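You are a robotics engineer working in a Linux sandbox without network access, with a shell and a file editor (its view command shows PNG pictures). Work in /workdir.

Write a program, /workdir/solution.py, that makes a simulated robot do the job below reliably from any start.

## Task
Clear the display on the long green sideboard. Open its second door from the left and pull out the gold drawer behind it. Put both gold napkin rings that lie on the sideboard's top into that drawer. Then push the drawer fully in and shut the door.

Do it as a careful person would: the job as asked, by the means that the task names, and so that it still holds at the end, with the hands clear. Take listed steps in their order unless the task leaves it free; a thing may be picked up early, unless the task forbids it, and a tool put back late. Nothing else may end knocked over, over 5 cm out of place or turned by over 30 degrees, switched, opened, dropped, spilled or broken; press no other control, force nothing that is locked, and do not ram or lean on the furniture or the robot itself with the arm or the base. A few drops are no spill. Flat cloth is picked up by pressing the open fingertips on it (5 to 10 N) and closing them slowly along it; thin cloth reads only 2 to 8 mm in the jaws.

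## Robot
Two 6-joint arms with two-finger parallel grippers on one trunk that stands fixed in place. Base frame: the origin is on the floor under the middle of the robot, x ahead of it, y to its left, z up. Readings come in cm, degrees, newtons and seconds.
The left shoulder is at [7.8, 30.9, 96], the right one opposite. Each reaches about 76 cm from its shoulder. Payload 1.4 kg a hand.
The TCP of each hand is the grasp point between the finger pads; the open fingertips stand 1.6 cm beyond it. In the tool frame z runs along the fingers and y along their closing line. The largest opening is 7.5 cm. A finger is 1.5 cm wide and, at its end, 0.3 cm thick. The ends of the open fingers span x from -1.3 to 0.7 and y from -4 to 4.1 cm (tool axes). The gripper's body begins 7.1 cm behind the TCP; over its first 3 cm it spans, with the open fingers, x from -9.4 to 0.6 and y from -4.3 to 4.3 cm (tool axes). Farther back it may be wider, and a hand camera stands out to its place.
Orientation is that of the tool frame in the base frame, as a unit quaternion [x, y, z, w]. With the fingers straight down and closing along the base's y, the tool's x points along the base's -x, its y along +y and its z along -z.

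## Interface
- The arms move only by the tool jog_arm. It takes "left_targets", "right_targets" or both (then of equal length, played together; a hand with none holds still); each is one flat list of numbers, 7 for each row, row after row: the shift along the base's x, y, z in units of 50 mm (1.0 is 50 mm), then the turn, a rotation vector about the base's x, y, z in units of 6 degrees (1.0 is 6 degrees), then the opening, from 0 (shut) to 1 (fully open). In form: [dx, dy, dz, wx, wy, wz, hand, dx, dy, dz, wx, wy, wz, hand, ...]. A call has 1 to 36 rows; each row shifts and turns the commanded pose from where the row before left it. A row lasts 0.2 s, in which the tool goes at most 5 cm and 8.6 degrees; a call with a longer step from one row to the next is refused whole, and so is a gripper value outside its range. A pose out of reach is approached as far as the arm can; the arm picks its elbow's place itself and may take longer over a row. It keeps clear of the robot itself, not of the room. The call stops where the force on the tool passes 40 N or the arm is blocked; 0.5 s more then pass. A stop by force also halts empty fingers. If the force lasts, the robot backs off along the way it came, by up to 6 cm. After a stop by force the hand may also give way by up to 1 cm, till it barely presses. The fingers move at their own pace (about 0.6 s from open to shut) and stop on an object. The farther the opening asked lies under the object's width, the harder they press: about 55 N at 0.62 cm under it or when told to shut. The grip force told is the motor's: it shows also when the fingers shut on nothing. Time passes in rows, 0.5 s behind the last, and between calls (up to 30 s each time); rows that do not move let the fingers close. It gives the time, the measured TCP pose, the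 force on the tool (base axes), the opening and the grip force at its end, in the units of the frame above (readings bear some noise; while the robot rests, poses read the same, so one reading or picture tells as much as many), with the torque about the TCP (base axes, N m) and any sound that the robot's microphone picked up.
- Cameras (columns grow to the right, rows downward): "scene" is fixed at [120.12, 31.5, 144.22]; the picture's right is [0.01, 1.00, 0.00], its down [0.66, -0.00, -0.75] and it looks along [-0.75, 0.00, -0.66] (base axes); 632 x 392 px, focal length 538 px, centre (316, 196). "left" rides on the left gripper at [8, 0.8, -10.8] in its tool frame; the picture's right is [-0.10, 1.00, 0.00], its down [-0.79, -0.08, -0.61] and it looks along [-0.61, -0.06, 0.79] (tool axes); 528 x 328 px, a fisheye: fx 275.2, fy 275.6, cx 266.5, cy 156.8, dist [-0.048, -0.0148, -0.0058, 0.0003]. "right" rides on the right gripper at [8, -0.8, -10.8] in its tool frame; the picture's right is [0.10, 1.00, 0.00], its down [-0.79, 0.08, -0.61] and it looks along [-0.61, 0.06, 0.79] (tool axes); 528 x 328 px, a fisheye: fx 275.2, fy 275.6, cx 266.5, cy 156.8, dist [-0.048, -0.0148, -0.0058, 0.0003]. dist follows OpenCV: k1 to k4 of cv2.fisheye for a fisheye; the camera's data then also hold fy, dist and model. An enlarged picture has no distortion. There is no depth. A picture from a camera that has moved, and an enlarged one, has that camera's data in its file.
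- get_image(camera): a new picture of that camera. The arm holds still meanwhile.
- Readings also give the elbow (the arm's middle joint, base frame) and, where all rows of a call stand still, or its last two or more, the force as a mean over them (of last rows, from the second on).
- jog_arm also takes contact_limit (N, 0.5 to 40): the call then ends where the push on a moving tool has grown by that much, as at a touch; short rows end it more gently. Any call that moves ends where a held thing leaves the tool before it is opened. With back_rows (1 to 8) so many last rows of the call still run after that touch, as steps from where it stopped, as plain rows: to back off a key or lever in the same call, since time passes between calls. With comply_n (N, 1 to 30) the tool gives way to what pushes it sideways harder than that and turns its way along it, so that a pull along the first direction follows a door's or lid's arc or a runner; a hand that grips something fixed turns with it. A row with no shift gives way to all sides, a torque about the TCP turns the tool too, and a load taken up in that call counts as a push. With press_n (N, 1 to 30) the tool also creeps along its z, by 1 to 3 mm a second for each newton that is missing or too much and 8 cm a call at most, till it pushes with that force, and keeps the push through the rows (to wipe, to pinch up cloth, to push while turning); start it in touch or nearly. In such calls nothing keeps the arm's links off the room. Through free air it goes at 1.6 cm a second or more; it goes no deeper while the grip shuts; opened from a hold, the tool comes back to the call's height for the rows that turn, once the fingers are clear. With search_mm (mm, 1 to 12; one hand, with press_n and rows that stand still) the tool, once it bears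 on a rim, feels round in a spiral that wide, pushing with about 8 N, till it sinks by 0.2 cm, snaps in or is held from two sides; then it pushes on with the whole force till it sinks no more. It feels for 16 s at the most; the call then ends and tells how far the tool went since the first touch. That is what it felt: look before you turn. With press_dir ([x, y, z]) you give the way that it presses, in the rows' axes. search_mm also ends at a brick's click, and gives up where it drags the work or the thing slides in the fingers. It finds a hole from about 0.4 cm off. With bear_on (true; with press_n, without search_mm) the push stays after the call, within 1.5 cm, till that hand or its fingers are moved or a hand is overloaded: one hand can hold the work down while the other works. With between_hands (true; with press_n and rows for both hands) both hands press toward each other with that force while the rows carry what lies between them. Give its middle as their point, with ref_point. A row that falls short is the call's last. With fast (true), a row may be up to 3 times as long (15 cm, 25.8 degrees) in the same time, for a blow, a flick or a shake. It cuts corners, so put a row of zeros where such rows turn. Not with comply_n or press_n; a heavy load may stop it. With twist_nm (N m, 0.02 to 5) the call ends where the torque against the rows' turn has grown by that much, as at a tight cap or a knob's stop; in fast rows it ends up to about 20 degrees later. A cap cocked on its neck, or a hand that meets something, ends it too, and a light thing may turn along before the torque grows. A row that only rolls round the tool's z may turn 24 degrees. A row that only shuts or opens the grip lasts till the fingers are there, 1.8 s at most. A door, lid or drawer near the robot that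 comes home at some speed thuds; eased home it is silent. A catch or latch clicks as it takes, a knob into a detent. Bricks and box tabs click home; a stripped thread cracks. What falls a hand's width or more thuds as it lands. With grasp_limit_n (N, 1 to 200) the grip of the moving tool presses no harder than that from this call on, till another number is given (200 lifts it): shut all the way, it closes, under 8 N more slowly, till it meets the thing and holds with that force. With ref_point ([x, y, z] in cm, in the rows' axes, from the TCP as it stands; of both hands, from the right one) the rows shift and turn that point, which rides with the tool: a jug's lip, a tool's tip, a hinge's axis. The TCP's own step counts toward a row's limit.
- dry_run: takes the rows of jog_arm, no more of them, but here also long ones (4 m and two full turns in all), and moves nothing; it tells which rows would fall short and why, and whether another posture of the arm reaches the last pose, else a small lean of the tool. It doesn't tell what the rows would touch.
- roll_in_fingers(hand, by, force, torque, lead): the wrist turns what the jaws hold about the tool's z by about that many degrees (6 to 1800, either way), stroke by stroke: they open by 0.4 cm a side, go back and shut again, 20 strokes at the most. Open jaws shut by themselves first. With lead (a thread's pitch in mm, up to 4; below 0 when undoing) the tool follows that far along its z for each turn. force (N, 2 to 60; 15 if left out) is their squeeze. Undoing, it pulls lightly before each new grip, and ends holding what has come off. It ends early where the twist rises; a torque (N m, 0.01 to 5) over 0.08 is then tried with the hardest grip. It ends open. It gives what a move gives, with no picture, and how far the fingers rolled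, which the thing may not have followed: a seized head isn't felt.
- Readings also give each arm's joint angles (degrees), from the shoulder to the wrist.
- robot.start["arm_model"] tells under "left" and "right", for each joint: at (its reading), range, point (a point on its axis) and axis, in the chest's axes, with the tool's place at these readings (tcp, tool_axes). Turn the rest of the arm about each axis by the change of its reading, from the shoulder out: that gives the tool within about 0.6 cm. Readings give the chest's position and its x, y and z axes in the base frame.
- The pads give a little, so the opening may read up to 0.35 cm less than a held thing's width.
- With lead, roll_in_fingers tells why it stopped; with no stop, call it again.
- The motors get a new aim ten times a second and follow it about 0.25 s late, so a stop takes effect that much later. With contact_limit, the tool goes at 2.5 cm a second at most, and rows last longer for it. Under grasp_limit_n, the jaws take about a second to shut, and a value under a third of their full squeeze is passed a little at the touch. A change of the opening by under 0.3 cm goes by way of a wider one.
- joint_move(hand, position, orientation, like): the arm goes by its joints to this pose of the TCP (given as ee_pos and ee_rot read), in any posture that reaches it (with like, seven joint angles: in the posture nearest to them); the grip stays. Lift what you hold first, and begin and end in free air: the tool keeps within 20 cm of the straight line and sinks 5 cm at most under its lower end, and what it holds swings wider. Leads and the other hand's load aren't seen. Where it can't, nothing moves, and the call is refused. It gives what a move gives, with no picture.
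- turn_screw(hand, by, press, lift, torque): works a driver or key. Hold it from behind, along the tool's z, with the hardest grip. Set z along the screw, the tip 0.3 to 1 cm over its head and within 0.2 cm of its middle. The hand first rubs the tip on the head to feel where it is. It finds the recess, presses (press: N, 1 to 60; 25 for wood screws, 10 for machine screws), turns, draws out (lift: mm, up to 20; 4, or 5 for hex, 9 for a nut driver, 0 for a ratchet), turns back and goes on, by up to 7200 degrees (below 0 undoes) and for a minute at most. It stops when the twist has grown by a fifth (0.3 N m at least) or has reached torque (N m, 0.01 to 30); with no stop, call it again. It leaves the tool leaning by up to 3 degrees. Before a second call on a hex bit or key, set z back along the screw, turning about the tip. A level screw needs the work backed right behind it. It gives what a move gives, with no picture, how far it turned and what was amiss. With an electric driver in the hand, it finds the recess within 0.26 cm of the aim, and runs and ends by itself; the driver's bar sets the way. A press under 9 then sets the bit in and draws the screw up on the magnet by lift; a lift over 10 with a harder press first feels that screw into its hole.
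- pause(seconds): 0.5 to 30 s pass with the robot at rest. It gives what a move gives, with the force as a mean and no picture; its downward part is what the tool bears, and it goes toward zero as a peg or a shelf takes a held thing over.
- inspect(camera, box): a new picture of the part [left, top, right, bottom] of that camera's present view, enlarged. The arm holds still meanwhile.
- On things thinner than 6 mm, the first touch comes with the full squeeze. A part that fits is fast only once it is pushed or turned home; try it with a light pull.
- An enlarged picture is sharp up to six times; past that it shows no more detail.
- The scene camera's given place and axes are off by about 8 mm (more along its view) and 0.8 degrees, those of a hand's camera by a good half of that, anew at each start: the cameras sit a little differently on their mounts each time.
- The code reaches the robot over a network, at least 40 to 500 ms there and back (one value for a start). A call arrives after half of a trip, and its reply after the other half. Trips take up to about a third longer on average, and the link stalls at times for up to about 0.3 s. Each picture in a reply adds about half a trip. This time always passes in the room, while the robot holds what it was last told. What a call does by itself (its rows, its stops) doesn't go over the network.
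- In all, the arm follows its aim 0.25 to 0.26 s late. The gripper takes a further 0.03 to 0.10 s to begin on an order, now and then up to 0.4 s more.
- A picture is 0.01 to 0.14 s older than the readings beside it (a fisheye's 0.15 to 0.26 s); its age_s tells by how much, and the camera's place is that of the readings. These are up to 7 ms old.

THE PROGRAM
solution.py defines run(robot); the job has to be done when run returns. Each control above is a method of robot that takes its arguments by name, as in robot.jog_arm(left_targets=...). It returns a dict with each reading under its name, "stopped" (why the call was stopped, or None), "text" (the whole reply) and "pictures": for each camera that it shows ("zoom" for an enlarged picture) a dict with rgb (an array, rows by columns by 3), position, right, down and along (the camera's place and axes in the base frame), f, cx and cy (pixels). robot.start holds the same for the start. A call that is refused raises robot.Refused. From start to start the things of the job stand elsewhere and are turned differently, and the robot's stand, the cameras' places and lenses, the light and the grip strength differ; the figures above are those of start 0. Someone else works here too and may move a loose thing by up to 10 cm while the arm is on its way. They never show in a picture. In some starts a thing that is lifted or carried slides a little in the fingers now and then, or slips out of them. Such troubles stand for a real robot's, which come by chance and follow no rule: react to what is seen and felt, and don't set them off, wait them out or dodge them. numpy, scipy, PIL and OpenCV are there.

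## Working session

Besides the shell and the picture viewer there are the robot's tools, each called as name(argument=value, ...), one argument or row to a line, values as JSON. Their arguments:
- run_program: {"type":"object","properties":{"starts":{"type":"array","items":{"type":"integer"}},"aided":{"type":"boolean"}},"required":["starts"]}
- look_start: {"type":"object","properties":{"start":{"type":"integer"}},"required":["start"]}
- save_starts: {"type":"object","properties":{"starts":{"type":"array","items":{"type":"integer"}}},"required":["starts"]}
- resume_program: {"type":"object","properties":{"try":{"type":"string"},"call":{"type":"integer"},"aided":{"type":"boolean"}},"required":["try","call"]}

Start 0 reads:
time: 0.0
left_ee_pos: [32.45, 45.85, 94.13]
left_ee_rot: [-0.003, 1.0, 0.004, 0.0]
left_contact_force: [-0.1, 0.7, -1.0]
left_torque: [0.02, 0.02, 0.04]
left_width: 7.5
left_grip_force: 0.1
left_joint angles: [-27.1, 16.7, 0.0, 94.2, 68.9, 90.4, -26.8]
left_elbow: [14.51, 34.41, 121.28]
right_ee_pos: [27.02, 3.95, 94.24]
right_ee_rot: [-0.003, 1.0, 0.0, 0.004]
right_contact_force: [-0.5, -0.4, 0.2]
right_torque: [-0.02, 0.01, 0.02]
right_width: 7.5
right_grip_force: 0.1
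right_joint angles: [53.3, 34.9, 0.0, 67.4, 77.4, 90.3, 53.0]
right_elbow: [16.19, -16.3, 117.7]
chest position: [-0.02, 0.01, 95.99]
chest axes: [[1.0, 0.0, 0.0], [0.0, 1.0, 0.0], [0.0, 0.0, 1.0]]
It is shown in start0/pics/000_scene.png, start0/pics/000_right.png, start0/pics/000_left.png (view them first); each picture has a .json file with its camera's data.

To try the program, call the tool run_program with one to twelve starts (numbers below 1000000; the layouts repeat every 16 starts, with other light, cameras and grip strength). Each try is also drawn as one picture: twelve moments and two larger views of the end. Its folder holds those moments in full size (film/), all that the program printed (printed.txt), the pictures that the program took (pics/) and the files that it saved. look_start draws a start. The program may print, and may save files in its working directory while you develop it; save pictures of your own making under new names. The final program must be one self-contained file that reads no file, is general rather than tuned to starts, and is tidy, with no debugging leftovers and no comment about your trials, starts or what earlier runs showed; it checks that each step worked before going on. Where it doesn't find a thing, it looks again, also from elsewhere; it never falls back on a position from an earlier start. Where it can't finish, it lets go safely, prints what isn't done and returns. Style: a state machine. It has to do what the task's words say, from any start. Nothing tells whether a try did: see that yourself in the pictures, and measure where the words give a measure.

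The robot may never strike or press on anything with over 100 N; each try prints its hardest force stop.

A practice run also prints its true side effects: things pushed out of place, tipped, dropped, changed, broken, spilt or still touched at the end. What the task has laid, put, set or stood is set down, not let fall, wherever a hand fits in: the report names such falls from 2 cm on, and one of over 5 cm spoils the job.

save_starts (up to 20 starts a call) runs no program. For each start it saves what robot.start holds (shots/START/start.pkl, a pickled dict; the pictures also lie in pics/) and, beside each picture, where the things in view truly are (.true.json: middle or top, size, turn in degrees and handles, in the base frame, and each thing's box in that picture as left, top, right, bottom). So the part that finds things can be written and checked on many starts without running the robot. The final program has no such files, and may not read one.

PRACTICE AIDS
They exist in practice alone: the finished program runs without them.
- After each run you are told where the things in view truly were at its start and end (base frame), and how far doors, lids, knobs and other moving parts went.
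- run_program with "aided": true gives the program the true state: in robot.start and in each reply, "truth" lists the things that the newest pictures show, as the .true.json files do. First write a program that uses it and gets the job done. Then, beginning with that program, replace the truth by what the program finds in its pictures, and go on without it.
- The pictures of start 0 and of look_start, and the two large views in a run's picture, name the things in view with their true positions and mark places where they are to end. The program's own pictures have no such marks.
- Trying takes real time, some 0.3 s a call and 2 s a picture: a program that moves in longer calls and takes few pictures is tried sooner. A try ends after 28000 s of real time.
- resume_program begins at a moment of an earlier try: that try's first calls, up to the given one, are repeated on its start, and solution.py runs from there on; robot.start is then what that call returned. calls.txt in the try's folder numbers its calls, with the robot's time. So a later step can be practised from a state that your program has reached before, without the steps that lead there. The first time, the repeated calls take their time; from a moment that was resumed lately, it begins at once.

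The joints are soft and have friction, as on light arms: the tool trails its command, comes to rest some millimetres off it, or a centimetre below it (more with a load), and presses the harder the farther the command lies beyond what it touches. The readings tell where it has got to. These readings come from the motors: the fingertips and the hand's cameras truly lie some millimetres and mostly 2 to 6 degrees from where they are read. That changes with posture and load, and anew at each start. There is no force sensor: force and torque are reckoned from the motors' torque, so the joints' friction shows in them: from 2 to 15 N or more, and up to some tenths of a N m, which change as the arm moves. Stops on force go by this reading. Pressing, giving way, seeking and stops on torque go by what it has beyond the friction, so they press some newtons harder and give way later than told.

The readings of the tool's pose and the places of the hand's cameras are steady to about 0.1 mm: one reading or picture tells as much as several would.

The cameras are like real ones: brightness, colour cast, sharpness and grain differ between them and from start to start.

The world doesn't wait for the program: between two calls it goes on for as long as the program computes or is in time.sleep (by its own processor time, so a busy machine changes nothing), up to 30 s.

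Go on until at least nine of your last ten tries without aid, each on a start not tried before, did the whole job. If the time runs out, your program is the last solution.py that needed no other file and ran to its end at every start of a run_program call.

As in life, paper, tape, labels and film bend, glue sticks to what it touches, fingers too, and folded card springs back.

```bash
cd /workdir; ls -laR . | head -50; cat start0/pics/*.json; nproc; free -g; python3 -V; pip list 2>/dev/null
```

```text
.:
total 16
drwxr-xr-x  4 agent agent 4096 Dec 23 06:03 .
drwxr-xr-x 22 root  root  4096 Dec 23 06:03 ..
drwxr-xr-x  2 agent agent 4096 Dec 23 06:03 pics
drwxr-xr-x  3 agent agent 4096 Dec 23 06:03 start0

./pics:
total 8
drwxr-xr-x 2 agent agent 4096 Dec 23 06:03 .
drwxr-xr-x 4 agent agent 4096 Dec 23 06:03 ..

./start0:
total 12
drwxr-xr-x 3 agent agent 4096 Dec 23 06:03 .
drwxr-xr-x 4 agent agent 4096 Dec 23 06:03 ..
drwxr-xr-x 2 agent agent 4096 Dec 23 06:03 pics

./start0/pics:
total 768
drwxr-xr-x 2 agent agent   4096 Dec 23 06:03 .
drwxr-xr-x 3 agent agent   4096 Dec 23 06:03 ..
-rw-r--r-- 1 agent agent    274 Jan  1  1970 000_left.json
-rw-r--r-- 1 agent agent 201727 Jan  1  1970 000_left.png
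-rw-r--r-- 1 agent agent    272 Jan  1  1970 000_right.json
-rw-r--r-- 1 agent agent 259401 Jan  1  1970 000_right.png
-rw-r--r-- 1 agent agent    192 Jan  1  1970 000_scene.json
-rw-r--r-- 1 agent agent 295556 Jan  1  1970 000_scene.png
{"position": [24.47, 46.53, 104.93], "right": [0.0935, 0.9956, 0.0073], "down": [0.7874, -0.0785, 0.6114], "along": [0.6093, -0.0515, -0.7912], "f": 275.2, "cx": 266.5, "cy": 156.8, "fy": 275.6, "dist": [-0.048, -0.0148, -0.0058, 0.0003], "model": "fisheye", "age_s": 0.221}{"position": [18.94, 3.12, 104.92], "right": [-0.1028, 0.9947, 0.0007], "down": [0.7824, 0.0804, 0.6175], "along": [0.6142, 0.0641, -0.7865], "f": 275.2, "cx": 266.5, "cy": 156.8, "fy": 275.6, "dist": [-0.048, -0.0148, -0.0058, 0.0003], "model": "fisheye", "age_s": 0.157}{"position": [120.12, 31.5, 144.22], "right": [0.0057, 1.0, 0.0], "down": [0.6641, -0.0038, -0.7476], "along": [-0.7476, 0.0043, -0.6641], "f": 538.5, "cx": 316.0, "cy": 196.0, "age_s": 0.115}2
               total        used        free      shared  buff/cache   available
Mem:               3           0           3           0           0           3
Swap:              0           0           0
Python 3.13.15
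```

View /workdir/start0/pics/000_scene.png

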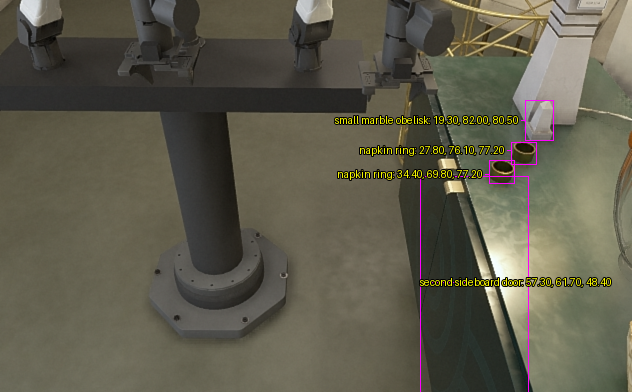

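View /workdir/start0/pics/000_right.png

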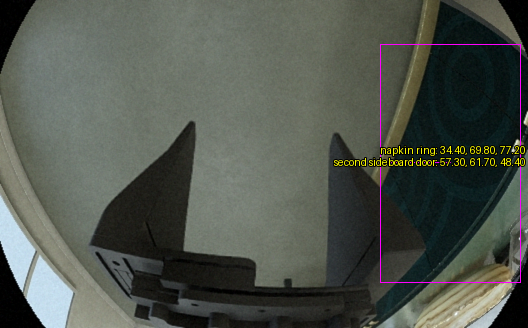

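View /workdir/start0/pics/000_left.png

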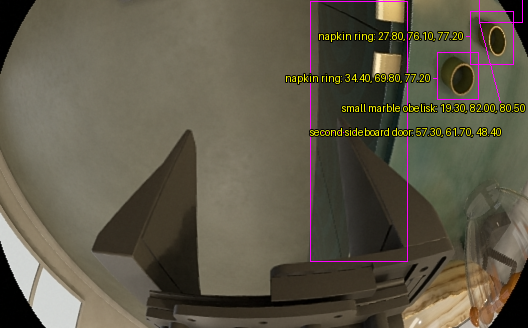

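save_starts(
  starts=[0,1,2,3,4,5,6,7,8,9,10,11,12,13,14,15],
)

```text
shots/0: start.pkl, pics/000_scene.true.json, pics/000_right.true.json, pics/000_left.true.json
shots/1: start.pkl, pics/000_scene.true.json, pics/000_right.true.json, pics/000_left.true.json
shots/2: start.pkl, pics/000_scene.true.json, pics/000_right.true.json, pics/000_left.true.json
shots/3: start.pkl, pics/000_scene.true.json, pics/000_right.true.json, pics/000_left.true.json
shots/4: start.pkl, pics/000_scene.true.json, pics/000_right.true.json, pics/000_left.true.json
shots/5: start.pkl, pics/000_scene.true.json, pics/000_right.true.json, pics/000_left.true.json
shots/6: start.pkl, pics/000_scene.true.json, pics/000_right.true.json, pics/000_left.true.json
shots/7: start.pkl, pics/000_scene.true.json, pics/000_right.true.json, pics/000_left.true.json
shots/8: start.pkl, pics/000_scene.true.json, pics/000_right.true.json, pics/000_left.true.json
shots/9: start.pkl, pics/000_scene.true.json, pics/000_right.true.json, pics/000_left.true.json
shots/10: start.pkl, pics/000_scene.true.json, pics/000_right.true.json, pics/000_left.true.json
shots/11: start.pkl, pics/000_scene.true.json, pics/000_right.true.json, pics/000_left.true.json
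shots/12: start.pkl, pics/000_scene.true.json, pics/000_right.true.json, pics/000_left.true.json
shots/13: start.pkl, pics/000_scene.true.json, pics/000_right.true.json, pics/000_left.true.json
shots/14: start.pkl, pics/000_scene.true.json, pics/000_right.true.json, pics/000_left.true.json
shots/15: start.pkl, pics/000_scene.true.json, pics/000_right.true.json, pics/000_left.true.json
```

look_start(
  start=1,
)

```text
time: 0.0
left_ee_pos: [28.72, 35.84, 94.08]
left_ee_rot: [0.005, 1.0, 0.003, -0.001]
left_contact_force: [-0.3, -0.2, -0.3]
left_torque: [0.0, -0.02, 0.03]
left_width: 7.5
left_grip_force: 0.0
left_joint angles: [-11.9, 1.9, 0.0, 111.6, 66.5, 90.3, -12.4]
left_elbow: [8.79, 30.59, 122.41]
right_ee_pos: [26.82, 4.35, 94.21]
right_ee_rot: [-0.002, 1.0, 0.003, -0.002]
right_contact_force: [1.0, 0.3, -0.1]
right_torque: [0.04, 0.02, 0.01]
right_width: 7.5
right_grip_force: 0.2
right_joint angles: [53.6, 35.6, 0.0, 66.4, 77.9, 89.7, 53.4]
right_elbow: [16.32, -15.99, 117.5]
chest position: [0.01, -0.0, 96.0]
chest axes: [[1.0, 0.0, 0.0], [0.0, 1.0, 0.0], [0.0, 0.0, 1.0]]
pictures: runs/002_start1/pics/000_scene.png, runs/002_start1/pics/000_right.png, runs/002_start1/pics/000_left.png
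```

```bash
cd /workdir; cat shots/0/pics/*.true.json; echo; python3 -c "
import pickle,pprint
s=pickle.load(open('shots/0/start.pkl','rb'))
for k,v in s.items():
    if k=='pictures':
        for c,p in v.items(): print(c,{a:(b if a!='rgb' else b.shape) for a,b in p.items()})
    else: print(k, ':', v)
"; python3 -c "
import numpy,scipy,cv2,PIL; print(numpy.__version__,scipy.__version__,cv2.__version__,PIL.__version__)"; python3 -c "import matplotlib"; python3 -c "import mujoco"; python3 -c "import sklearn"; python3 -c "import torch"; which gcc g++ cc
```

```text
{"time_s": 0.0, "things": [{"name": "second sideboard door", "centre": [57.3, 61.7, 48.4], "handles": [[35.2, 59.3, 73.5]], "moves": "turns", "axis": [0.0, 0.0, 1.0], "pivot": [82.0, 61.3, 0.0], "now": 0.0, "shut_open": [0.0, 100.0], "box": [310, 1, 407, 261]}, {"name": "napkin ring", "centre": [34.4, 69.8, 77.2], "size": [4.4, 4.4, 2.5], "yaw": -10.0, "tilt": 0, "foot_top_z": [76.0, 78.5], "box": [437, 52, 478, 99]}, {"name": "napkin ring", "centre": [27.8, 76.1, 77.2], "size": [4.4, 4.4, 2.5], "yaw": 69.0, "tilt": 0, "foot_top_z": [76.0, 78.5], "box": [470, 11, 513, 64]}, {"name": "small marble obelisk", "centre": [19.3, 82.0, 80.5], "size": [4.5, 4.5, 9.0], "yaw": 0.0, "tilt": 0, "foot_top_z": [76.0, 85.0], "box": [479, -37, 522, 22]}]}{"time_s": 0.0, "things": [{"name": "second sideboard door", "centre": [57.3, 61.7, 48.4], "handles": [[35.2, 59.3, 73.5]], "moves": "turns", "axis": [0.0, 0.0, 1.0], "pivot": [82.0, 61.3, 0.0], "now": 0.0, "shut_open": [0.0, 100.0], "box": [380, 44, 520, 282]}, {"name": "napkin ring", "centre": [34.4, 69.8, 77.2], "size": [4.4, 4.4, 2.5], "yaw": -10.0, "tilt": 0, "foot_top_z": [76.0, 78.5], "box": [532, 146, 544, 168]}, {"name": "napkin ring", "centre": [27.8, 76.1, 77.2],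 "size": [4.4, 4.4, 2.5], "yaw": 69.0, "tilt": 0, "foot_top_z": [76.0, 78.5]}, {"name": "small marble obelisk", "centre": [19.3, 82.0, 80.5], "size": [4.5, 4.5, 9.0], "yaw": 0.0, "tilt": 0, "foot_top_z": [76.0, 85.0]}]}{"time_s": 0.0, "things": [{"name": "second sideboard door", "centre": [57.3, 61.7, 48.4], "handles": [[35.2, 59.3, 73.5]], "moves": "turns", "axis": [0.0, 0.0, 1.0], "pivot": [82.0, 61.3, 0.0], "now": 0.0, "shut_open": [0.0, 100.0], "box": [420, 176, 528, 392]}, {"name": "napkin ring", "centre": [34.4, 69.8, 77.2], "size": [4.4, 4.4, 2.5], "yaw": -10.0, "tilt": 0, "foot_top_z": [76.0, 78.5], "box": [489, 160, 514, 183]}, {"name": "napkin ring", "centre": [27.8, 76.1, 77.2], "size": [4.4, 4.4, 2.5], "yaw": 69.0, "tilt": 0, "foot_top_z": [76.0, 78.5], "box": [511, 142, 536, 164]}, {"name": "small marble obelisk", "centre": [19.3, 82.0, 80.5], "size": [4.5, 4.5, 9.0], "yaw": 0.0, "tilt": 0, "foot_top_z": [76.0, 85.0], "box": [525, 100, 553, 140]}]}
stopped : None
text : time: 0.0
left_ee_pos: [32.45, 45.85, 94.13]
left_ee_rot: [-0.003, 1.0, 0.004, 0.0]
left_contact_force: [-0.1, 0.7, -1.0]
left_torque: [0.02, 0.02, 0.04]
left_width: 7.5
left_grip_force: 0.1
left_joint angles: [-27.1, 16.7, 0.0, 94.2, 68.9, 90.4, -26.8]
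left_elbow: [14.51, 34.41, 121.28]
right_ee_pos: [27.02, 3.95, 94.24]
right_ee_rot: [-0.003, 1.0, 0.0, 0.004]
right_contact_force: [-0.5, -0.4, 0.2]
right_torque: [-0.02, 0.01, 0.02]
right_width: 7.5
right_grip_force: 0.1
right_joint angles: [53.3, 34.9, 0.0, 67.4, 77.4, 90.3, 53.0]
right_elbow: [16.19, -16.3, 117.7]
chest position: [-0.02, 0.01, 95.99]
chest axes: [[1.0, 0.0, 0.0], [0.0, 1.0, 0.0], [0.0, 0.0, 1.0]]
time : 0.0
left_ee_pos : [32.45, 45.85, 94.13]
left_ee_rot : [-0.003, 1.0, 0.004, 0.0]
left_contact_force : [-0.1, 0.7, -1.0]
left_torque : [0.02, 0.02, 0.04]
left_width : 7.5
left_grip_force : 0.1
left_joint angles : [-27.1, 16.7, 0.0, 94.2, 68.9, 90.4, -26.8]
left_elbow : [14.51, 34.41, 121.28]
right_ee_pos : [27.02, 3.95, 94.24]
right_ee_rot : [-0.003, 1.0, 0.0, 0.004]
right_contact_force : [-0.5, -0.4, 0.2]
right_torque : [-0.02, 0.01, 0.02]
right_width : 7.5
right_grip_force : 0.1
right_joint angles : [53.3, 34.9, 0.0, 67.4, 77.4, 90.3, 53.0]
right_elbow : [16.19, -16.3, 117.7]
chest position : [-0.02, 0.01, 95.99]
chest axes : [[1.0, 0.0, 0.0], [0.0, 1.0, 0.0], [0.0, 0.0, 1.0]]
scene {'position': array([120.12,  31.5 , 144.22]), 'right': array([0.0057, 1.    , 0.    ]), 'down': array([ 0.6641, -0.0038, -0.7476]), 'along': array([-0.7476,  0.0043, -0.6641]), 'f': 538.5, 'cx': 316.0, 'cy': 196.0, 'age_s': 0.115, 'rgb': (392, 632, 3)}
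right {'position': array([ 18.94,   3.12, 104.92]), 'right': array([-1.028e-01,  9.947e-01,  7.000e-04]), 'down': array([0.7824, 0.0804, 0.6175]), 'along': array([ 0.6142,  0.0641, -0.7865]), 'f': 275.2, 'cx': 266.5, 'cy': 156.8, 'fy': 275.6, 'dist': array([-0.048 , -0.0148, -0.0058,  0.0003]), 'model': 'fisheye', 'age_s': 0.157, 'rgb': (328, 528, 3)}
left {'position': array([ 24.47,  46.53, 104.93]), 'right': array([0.0935, 0.9956, 0.0073]), 'down': array([ 0.7874, -0.0785,  0.6114]), 'along': array([ 0.6093, -0.0515, -0.7912]), 'f': 275.2, 'cx': 266.5, 'cy': 156.8, 'fy': 275.6, 'dist': array([-0.048 , -0.0148, -0.0058,  0.0003]), 'model': 'fisheye', 'age_s': 0.221, 'rgb': (328, 528, 3)}
arm_model : {'left': {'at': [-27.07, 16.68, 0.0, 94.22, 68.92, 90.35, -26.82], 'range': [[-148.0, 173.0], [-88.0, 118.0], [0.0, 0.0], [2.0, 175.0], [-88.0, 88.0], [2.0, 178.0], [-118.0, 118.0]], 'point': [[6.0, 30.0, -4.09], [7.78, 30.91, 0.0], [7.78, 30.91, 0.0], [14.53, 34.36, 25.29], [36.82, 45.75, 22.16], [40.35, 47.56, 14.77], [36.84, 45.78, 11.23]], 'axis': [[0.0, 0.0, -1.0], [-0.4551, 0.8905, 0.0], [0.0, 0.0, 0.0], [-0.4551, 0.8905, 0.0], [-0.4551, 0.8905, 0.0], [0.8905, 0.4551, 0.0032], [0.0, -0.007, 1.0]], 'slides': [False, False, False, False, False, False, False], 'tcp': [32.44, 45.85, -1.87], 'tool_axes': [[-1.0, -0.0044, -0.0001], [-0.0044, 1.0, 0.007], [0.0, 0.007, -1.0]]}, 'right': {'at': [53.31, 34.87, 0.0, 67.45, 77.4, 90.3, 52.97], 'range': [[-148.0, 173.0], [-88.0, 118.0], [0.0, 0.0], [2.0, 175.0], [-88.0, 88.0], [2.0, 178.0], [-118.0, 118.0]], 'point': [[6.0, -30.0, -4.09], [7.19, -28.39, 0.0], [7.19, -28.39, 0.0], [16.21, -16.29, 21.66], [31.28, 3.93, 22.29], [33.66, 7.13, 14.91], [31.33, 3.96, 11.36]], 'axis': [[0.0, 0.0, 1.0], [-0.8019, 0.5975, 0.0], [0.0, 0.0, 0.0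], [-0.8019, 0.5975, 0.0], [-0.8019, 0.5975, 0.0], [-0.5974, -0.8019, -0.0049], [0.0071, 0.0008, -1.0]], 'slides': [False, False, False, False, False, False, False], 'tcp': [27.02, 3.94, -1.77], 'tool_axes': [[-1.0, -0.006, -0.0071], [-0.006, 1.0, 0.0007], [0.0071, 0.0008, -1.0]]}}
2.3.5 1.16.1 4.12.0 12.3.0Traceback (most recent call last):
  File "<string>", line 1, in <module>
    import matplotlib
ModuleNotFoundError: No module named 'matplotlib'
Traceback (most recent call last):
  File "<string>", line 1, in <module>
    import sklearn
ModuleNotFoundError: No module named 'sklearn'
Traceback (most recent call last):
  File "<string>", line 1, in <module>
    import torch
ModuleNotFoundError: No module named 'torch'
which: no gcc in (/usr/local/sbin:/usr/local/bin:/usr/sbin:/usr/bin:/sbin:/bin)
which: no g++ in (/usr/local/sbin:/usr/local/bin:/usr/sbin:/usr/bin:/sbin:/bin)
which: no cc in (/usr/local/sbin:/usr/local/bin:/usr/sbin:/usr/bin:/sbin:/bin)
```

```bash
cd /workdir; mkdir -p v; python3 -c "
from PIL import Image,ImageDraw
for cam,(w,h) in dict(scene=(632,392),left=(528,328),right=(528,328)).items():
  for g in range(2):
    M=Image.new('RGB',(w*3,h*3))
    for i in range(8):
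        s=g*8+i
        im=Image.open(f'shots/{s}/pics/000_{cam}.png').convert('RGB'); ImageDraw.Draw(im).text((4,4),str(s),fill='red')
        M.paste(im,((i%3)*w,(i//3)*h))
    M.save(f'v/{cam}{g}.png')
"
```

```text
(no output)
```

View /workdir/v/scene0.png

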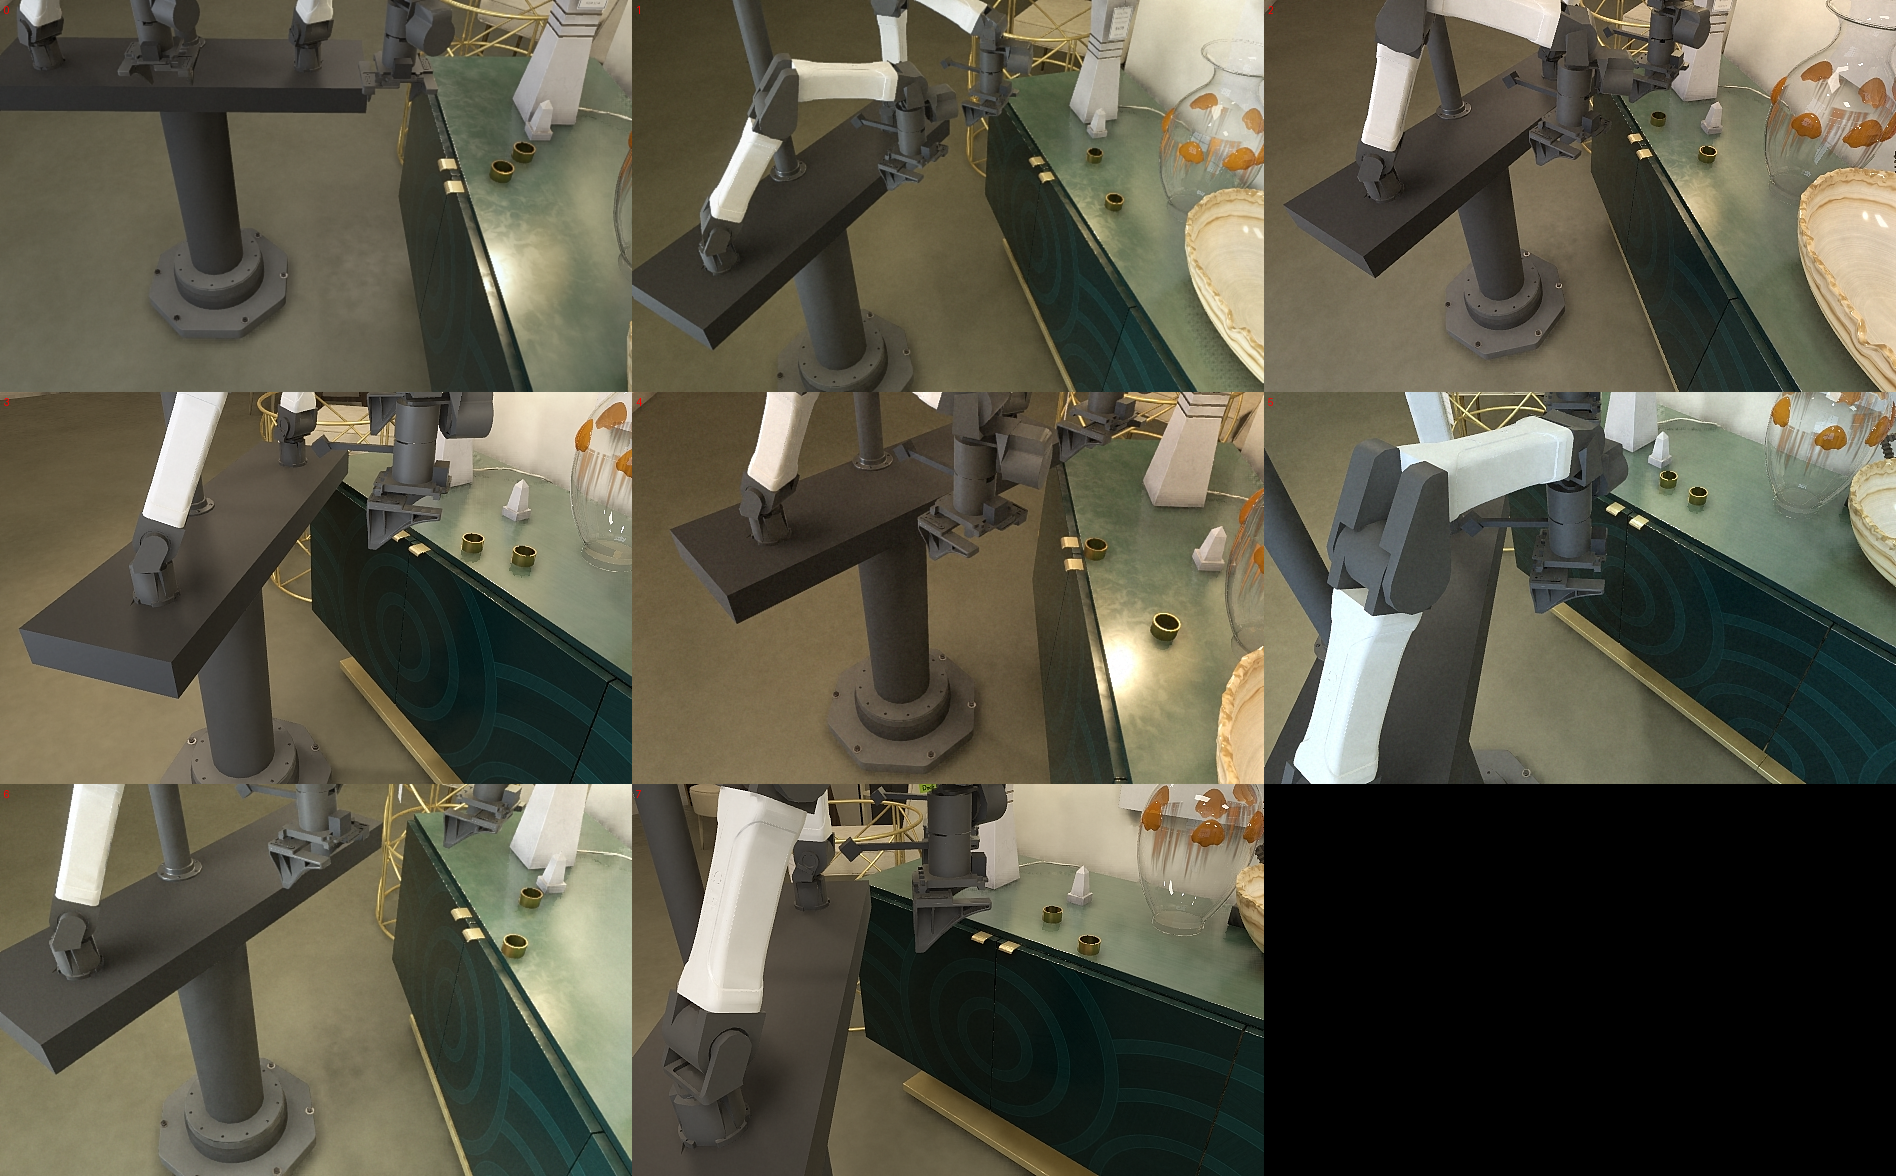

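View /workdir/v/scene1.png

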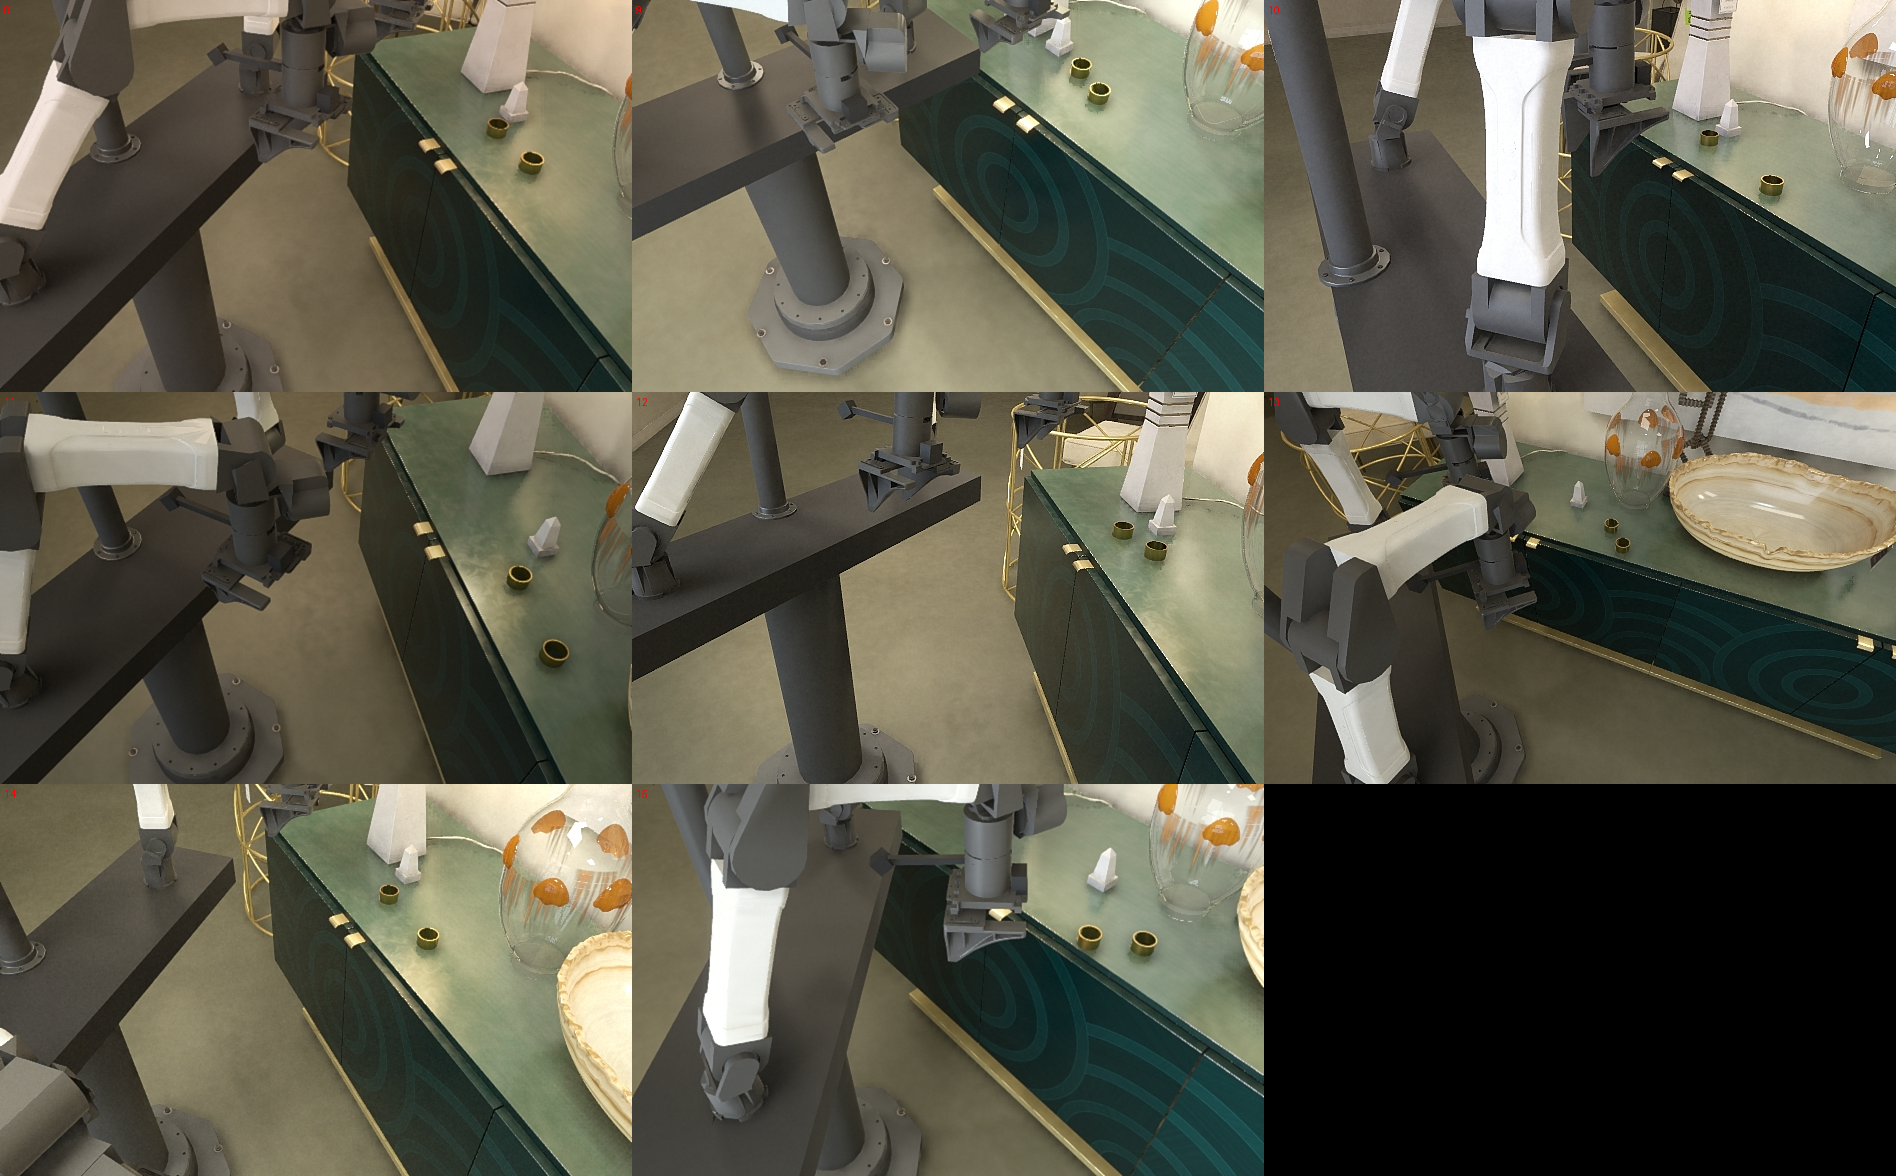

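View /workdir/v/left0.png

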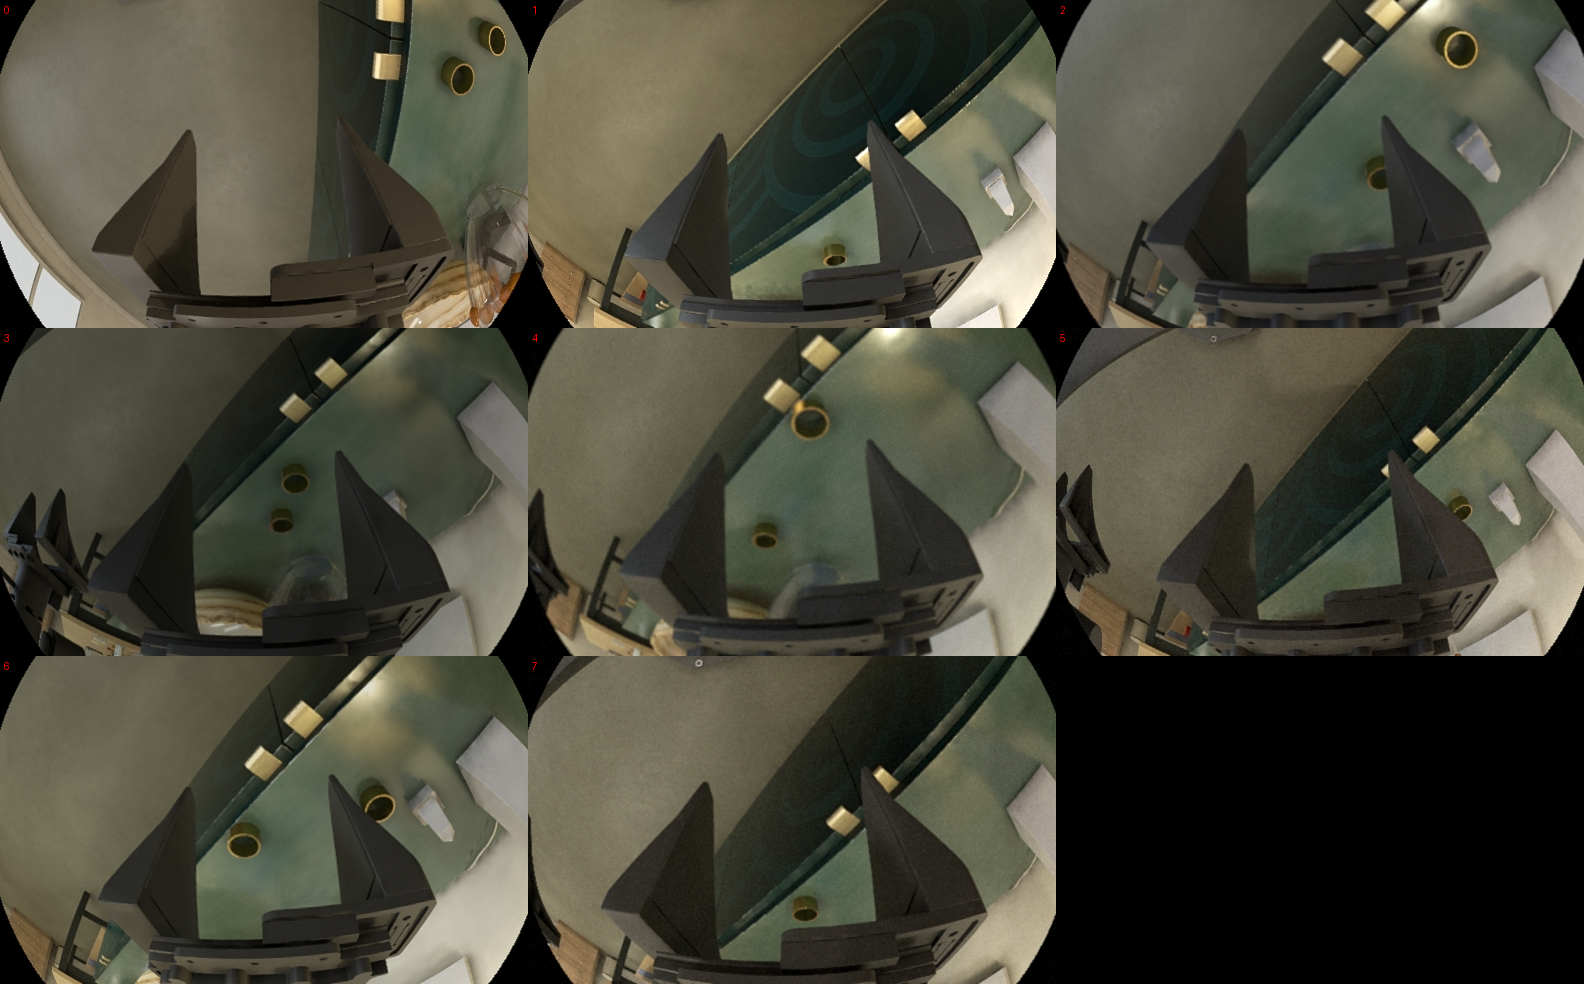

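```bash
cd /workdir; python3 -c "
import json,pickle,glob
for s in range(16):
    T={}
    for c in ['scene','left','right']:
        for t in json.load(open(f'shots/{s}/pics/000_{c}.true.json'))['things']:
            T[(t['name'],tuple(t['centre']))]=t
    st=pickle.load(open(f'shots/{s}/start.pkl','rb'))
    print(s,'L',st['left_ee_pos'],'R',st['right_ee_pos'],'cam',st['scene']['position'],st['scene']['along'],st['scene']['f'])
    for k,t in T.items():
        print('    ',k[0],k[1],t.get('handles',''),t.get('pivot',''),t.get('size',''),t.get('tilt',''))
"
```

```text
Traceback (most recent call last):
  File "<string>", line 9, in <module>
    print(s,'L',st['left_ee_pos'],'R',st['right_ee_pos'],'cam',st['scene']['position'],st['scene']['along'],st['scene']['f'])
                                                               ~~^^^^^^^^^
KeyError: 'scene'
```

```bash
cd /workdir; python3 -c "
import json,pickle,glob,numpy as np
for s in range(16):
    T={}
    for c in ['scene','left','right']:
        for t in json.load(open(f'shots/{s}/pics/000_{c}.true.json'))['things']:
            T[(t['name'],tuple(t['centre']))]=t
    st=pickle.load(open(f'shots/{s}/start.pkl','rb'))
    p=st['pictures']['scene']
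    d=[t for k,t in T.items() if 'door' in k[0]][0]
    h=np.array(d['handles'][0]);pv=np.array(d['pivot'])
    a=np.arctan2(*(pv-h)[[1,0]])-np.arctan2(2.0,46.8)
    u=np.array([np.cos(a),np.sin(a)]);n=np.array([-u[1],u[0]])
    loc=lambda q:np.round([(np.array(q[:2])-h[:2])@u,(np.array(q[:2])-h[:2])@n],1)
    print(s,'L',st['left_ee_pos'],'R',st['right_ee_pos'],'cam',p['position'],p['f'],'yaw',round(np.degrees(a),1),'h',h,'pv',pv,'base',loc([0,0]),'Lsh',loc([6,30]),'Rsh',loc([6,-30]))
    for k,t in T.items():
        if 'door' not in k[0]: print('    ',k[0],k[1],loc(k[1]),t.get('size',''),t.get('yaw',''))
"
```

```text
0 L [32.45, 45.85, 94.13] R [27.02, 3.95, 94.24] cam [120.12  31.5  144.22] 538.5 yaw 0.0 h [35.2 59.3 73.5] pv [82.  61.3  0. ] base [-35.2 -59.3] Lsh [-29.2 -29.3] Rsh [-29.2 -89.3]
     napkin ring (34.4, 69.8, 77.2) [-0.8 10.5] [4.4, 4.4, 2.5] -10.0
     napkin ring (27.8, 76.1, 77.2) [-7.4 16.8] [4.4, 4.4, 2.5] 69.0
     small marble obelisk (19.3, 82.0, 80.5) [-15.9  22.7] [4.5, 4.5, 9.0] 0.0
1 L [28.72, 35.84, 94.08] R [26.82, 4.35, 94.21] cam [ 86.77 -70.67 165.95] 538.5 yaw -44.9 h [45.6 45.3 73.5] pv [80.1 13.7  0. ] base [ -0.3 -64.3] Lsh [-17.2 -38.8] Rsh [ 25.2 -81.3]
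     napkin ring (67.1, 40.8, 77.2) [18.4 12. ] [4.4, 4.4, 2.5] -19.0
     napkin ring (55.8, 57.9, 77.2) [-1.7 16.1] [4.4, 4.4, 2.5] -105.0
     small marble obelisk (51.9, 71.1, 80.5) [-13.8  22.7] [4.5, 4.5, 9.0] -45.0
2 L [36.99, 21.58, 94.13] R [32.32, -8.06, 94.24] cam [ 71.02 -61.45 142.35] 406.6 yaw -45.0 h [38.6 24.1 73.5] pv [73.  -7.5  0. ] base [-10.2 -44.3] Lsh [-27.2 -18.9] Rsh [ 15.2 -61.3]
     napkin ring (55.2, 29.1, 77.2) [ 8.2 15.3] [4.4, 4.4, 2.5] 59.0
     napkin ring (37.4, 38.0, 77.2) [-10.7   9. ] [4.4, 4.4, 2.5] -140.0
     small marble obelisk (51.8, 42.9, 80.5) [-4.  22.6] [4.5, 4.5, 9.0] -45.0
     left marble lamp (39.6, 61.1, 114.3) [-25.5  26.9] [12.1, 11.5, 76.6] -45.0
     left lamp price tag (43.7, 57.0, 111.6) [-19.7  26.9]  
     tall glass vase (77.3, 27.7, 97.1) [24.8 29.9] [23.7, 23.2, 42.3] -45.0
3 L [29.75, 15.01, 101.84] R [36.53, -14.75, 94.19] cam [ 51.19 -85.79 130.57] 538.5 yaw -45.0 h [38.6 17.  73.5] pv [ 73.  -14.6   0. ] base [-15.3 -39.3] Lsh [-32.2 -13.9] Rsh [ 10.2 -56.3]
     napkin ring (60.4, 14.4, 77.2) [17.2 13.6] [4.4, 4.4, 2.5] -127.0
     napkin ring (50.3, 17.2, 77.2) [8.1 8.4] [4.4, 4.4, 2.5] -36.0
     left lamp price tag (43.7, 50.0, 111.6) [-19.7  26.9]  
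     left marble lamp (39.6, 54.0, 114.3) [-25.5  26.9] [12.1, 11.5, 76.6] -45.0
     small marble obelisk (58.8, 36.1, 80.5) [ 0.8 27.8] [4.5, 4.5, 9.0] -45.0
4 L [33.88, 20.15, 97.31] R [36.87, -13.89, 94.19] cam [ 86.11 -59.45 142.27] 538.5 yaw -45.0 h [38.6 17.  73.5] pv [ 73.  -14.6   0. ] base [-15.3 -39.3] Lsh [-32.2 -13.9] Rsh [ 10.2 -56.3]
     napkin ring (63.0, 12.2, 77.2) [20.6 13.9] [4.4, 4.4, 2.5] 92.0
     napkin ring (41.5, 21.3, 77.2) [-1.   5.1] [4.4, 4.4, 2.5] 48.0
     small marble obelisk (58.3, 35.7, 80.5) [ 0.7 27.2] [4.5, 4.5, 9.0] -45.0
     left marble lamp (39.6, 54.0, 114.3) [-25.5  26.9] [12.1, 11.5, 76.6] -45.0
     tall glass vase (77.3, 20.6, 97.1) [24.8 29.9] [23.7, 23.2, 42.3] -45.0
5 L [27.17, 35.66, 101.28] R [27.0, 4.07, 94.2] cam [ 33.32 -49.1  146.6 ] 488.4 yaw -44.9 h [45.6 45.3 73.5] pv [80.1 13.7  0. ] base [ -0.3 -64.3] Lsh [-17.2 -38.8] Rsh [ 25.2 -81.3]
     napkin ring (61.0, 51.6, 77.2) [ 6.5 15.3] [4.4, 4.4, 2.5] -98.0
     napkin ring (54.7, 58.9, 77.2) [-3.2 16.1] [4.4, 4.4, 2.5] 11.0
6 L [39.11, 32.32, 94.2] R [27.18, -0.75, 96.64] cam [ 77.67 -60.45 140.62] 538.5 yaw -44.9 h [45.6 31.2 73.5] pv [80.1 -0.4  0. ] base [-10.2 -54.3] Lsh [-27.2 -28.8] Rsh [ 15.2 -71.3]
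     napkin ring (55.9, 28.4, 77.2) [9.3 5.3] [4.4, 4.4, 2.5] -112.0
     napkin ring (52.0, 46.7, 77.2) [-6.4 15.5] [4.4, 4.4, 2.5] -54.0
     small marble obelisk (53.4, 55.5, 80.5) [-11.6  22.7] [4.5, 4.5, 9.0] -45.0
     left marble lamp (46.6, 68.2, 114.3) [-25.4  26.9] [12.1, 11.5, 76.6] -45.0
     left lamp price tag (50.7, 64.1, 111.6) [-19.6  26.9]  
7 L [29.04, 27.03, 94.13] R [27.2, -0.89, 94.21] cam [ 28.53 -74.1  127.79] 538.5 yaw -44.9 h [45.6 31.2 73.5] pv [80.1 -0.4  0. ] base [-10.2 -54.3] Lsh [-27.2 -28.8] Rsh [ 15.2 -71.3]
     napkin ring (61.4, 24.6, 77.2) [15.8  6.5] [4.4, 4.4, 2.5] -140.0
     napkin ring (57.5, 40.5, 77.2) [ 1.9 15. ] [4.4, 4.4, 2.5] 6.0
     left marble lamp (46.6, 68.2, 114.3) [-25.4  26.9] [12.1, 11.5, 76.6] -45.0
8 L [27.76, 38.55, 99.14] R [26.9, 4.28, 96.88] cam [ 64.05 -54.02 145.51] 538.5 yaw -44.9 h [45.6 38.2 73.5] pv [80.1  6.6  0. ] base [ -5.3 -59.2] Lsh [-22.2 -33.8] Rsh [ 20.1 -76.2]
     napkin ring (62.3, 43.5, 77.2) [ 8.1 15.5] [4.4, 4.4, 2.5] -145.0
     napkin ring (53.3, 52.5, 77.2) [-4.6 15.6] [4.4, 4.4, 2.5] 69.0
     small marble obelisk (55.1, 60.9, 80.5) [-9.3 22.8] [4.5, 4.5, 9.0] -45.0
     left marble lamp (46.7, 75.2, 114.3) [-25.4  27. ] [12.1, 11.5, 76.6] -45.0
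     left lamp price tag (50.7, 71.2, 111.6) [-19.7  27. ]  
9 L [28.97, 36.18, 98.19] R [26.79, 4.93, 94.24] cam [ 85.93 -18.41 150.3 ] 522.2 yaw 0.0 h [30.2 44.3 73.5] pv [77.  46.3  0. ] base [-30.2 -44.3] Lsh [-24.2 -14.3] Rsh [-24.2 -74.3]
     napkin ring (35.1, 61.0, 77.2) [ 4.9 16.7] [4.4, 4.4, 2.5] 141.0
     napkin ring (26.6, 64.3, 77.2) [-3.6 20. ] [4.4, 4.4, 2.5] 42.0
     small marble obelisk (17.2, 67.0, 80.5) [-13.   22.7] [4.5, 4.5, 9.0] 0.0
     left marble lamp (4.8, 71.2, 114.3) [-25.4  26.9] [12.1, 11.5, 76.6] 0.0
10 L [38.57, 27.0, 94.18] R [25.85, -8.07, 98.36] cam [ -5.1  -64.78 127.69] 538.5 yaw -90.0 h [64.3 19.7 73.5] pv [ 66.3 -27.    0. ] base [ 19.7 -64.3] Lsh [-10.3 -58.3] Rsh [ 49.7 -58.3]
     napkin ring (73.6, 2.0, 77.2) [17.7  9.3] [4.4, 4.4, 2.5] 128.0
     napkin ring (78.8, 27.2, 77.2) [-7.5 14.5] [4.4, 4.4, 2.5] -45.0
11 L [25.65, 29.45, 100.59] R [27.2, -1.23, 97.45] cam [ 65.85 -37.92 155.79] 528.9 yaw -45.1 h [42.1 41.8 73.5] pv [76.5 10.1  0. ] base [ -0.1 -59.3] Lsh [-17.1 -33.9] Rsh [ 25.4 -76.2]
     napkin ring (72.3, 27.9, 77.2) [31.2 11.6] [4.4, 4.4, 2.5] 138.0
     napkin ring (61.0, 41.9, 77.2) [13.3 13.5] [4.4, 4.4, 2.5] 31.0
12 L [30.44, 40.68, 98.14] R [27.22, 2.45, 97.41] cam [ 86.66 -58.02 130.09] 538.5 yaw -44.9 h [45.6 38.2 73.5] pv [80.1  6.6  0. ] base [ -5.3 -59.2] Lsh [-22.2 -33.8] Rsh [ 20.1 -76.2]
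     napkin ring (58.2, 48.2, 77.2) [ 1.9 16. ] [4.4, 4.4, 2.5] -159.0
     napkin ring (48.8, 53.3, 77.2) [-8.4 12.9] [4.4, 4.4, 2.5] 141.0
     small marble obelisk (54.9, 61.0, 80.5) [-9.5 22.7] [4.5, 4.5, 9.0] -45.0
     left marble lamp (46.7, 75.2, 114.3) [-25.4  27. ] [12.1, 11.5, 76.6] -45.0
     left lamp price tag (50.7, 71.2, 111.6) [-19.7  27. ]  
13 L [27.92, 18.36, 100.95] R [26.95, -4.64, 96.84] cam [ 30.85 -47.93 150.88] 345.9 yaw -44.9 h [45.6 31.2 73.5] pv [80.1 -0.4  0. ] base [-10.2 -54.3] Lsh [-27.2 -28.8] Rsh [ 15.2 -71.3]
     napkin ring (71.3, 26.0, 77.2) [21.9 14.5] [4.4, 4.4, 2.5] 42.0
     napkin ring (70.6, 16.8, 77.2) [27.9  7.5] [4.4, 4.4, 2.5] -65.0
14 L [29.17, 40.32, 98.21] R [40.32, -37.71, 93.58] cam [ 68.68 -49.05 149.43] 538.5 yaw -44.9 h [45.6 38.2 73.5] pv [80.1  6.6  0. ] base [ -5.3 -59.2] Lsh [-22.2 -33.8] Rsh [ 20.1 -76.2]
     napkin ring (61.9, 40.4, 77.2) [10.  13.1] [4.4, 4.4, 2.5] -154.0
     napkin ring (50.3, 53.2, 77.2) [-7.3 13.9] [4.4, 4.4, 2.5] -31.0
     small marble obelisk (52.5, 63.4, 80.5) [-12.9  22.7] [4.5, 4.5, 9.0] -45.0
     left marble lamp (46.7, 75.2, 114.3) [-25.4  27. ] [12.1, 11.5, 76.6] -45.0
     left lamp price tag (50.7, 71.2, 111.6) [-19.7  27. ]  
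15 L [32.94, 21.78, 98.44] R [32.14, -8.87, 96.86] cam [ 35.68 -64.59 147.51] 538.5 yaw -45.0 h [38.6 24.1 73.5] pv [73.  -7.5  0. ] base [-10.2 -44.3] Lsh [-27.2 -18.9] Rsh [ 15.2 -61.3]
     napkin ring (66.4, 13.6, 77.2) [27.1 12.2] [4.4, 4.4, 2.5] -26.0
     napkin ring (56.3, 14.4, 77.2) [19.4  5.7] [4.4, 4.4, 2.5] 63.0
     small marble obelisk (61.0, 33.7, 80.5) [ 9.  22.6] [4.5, 4.5, 9.0] -45.0
     left marble lamp (39.6, 61.1, 114.3) [-25.5  26.9] [12.1, 11.5, 76.6] -45.0
     tall glass vase (77.3, 27.7, 97.1) [24.8 29.9] [23.7, 23.2, 42.3] -45.0
```

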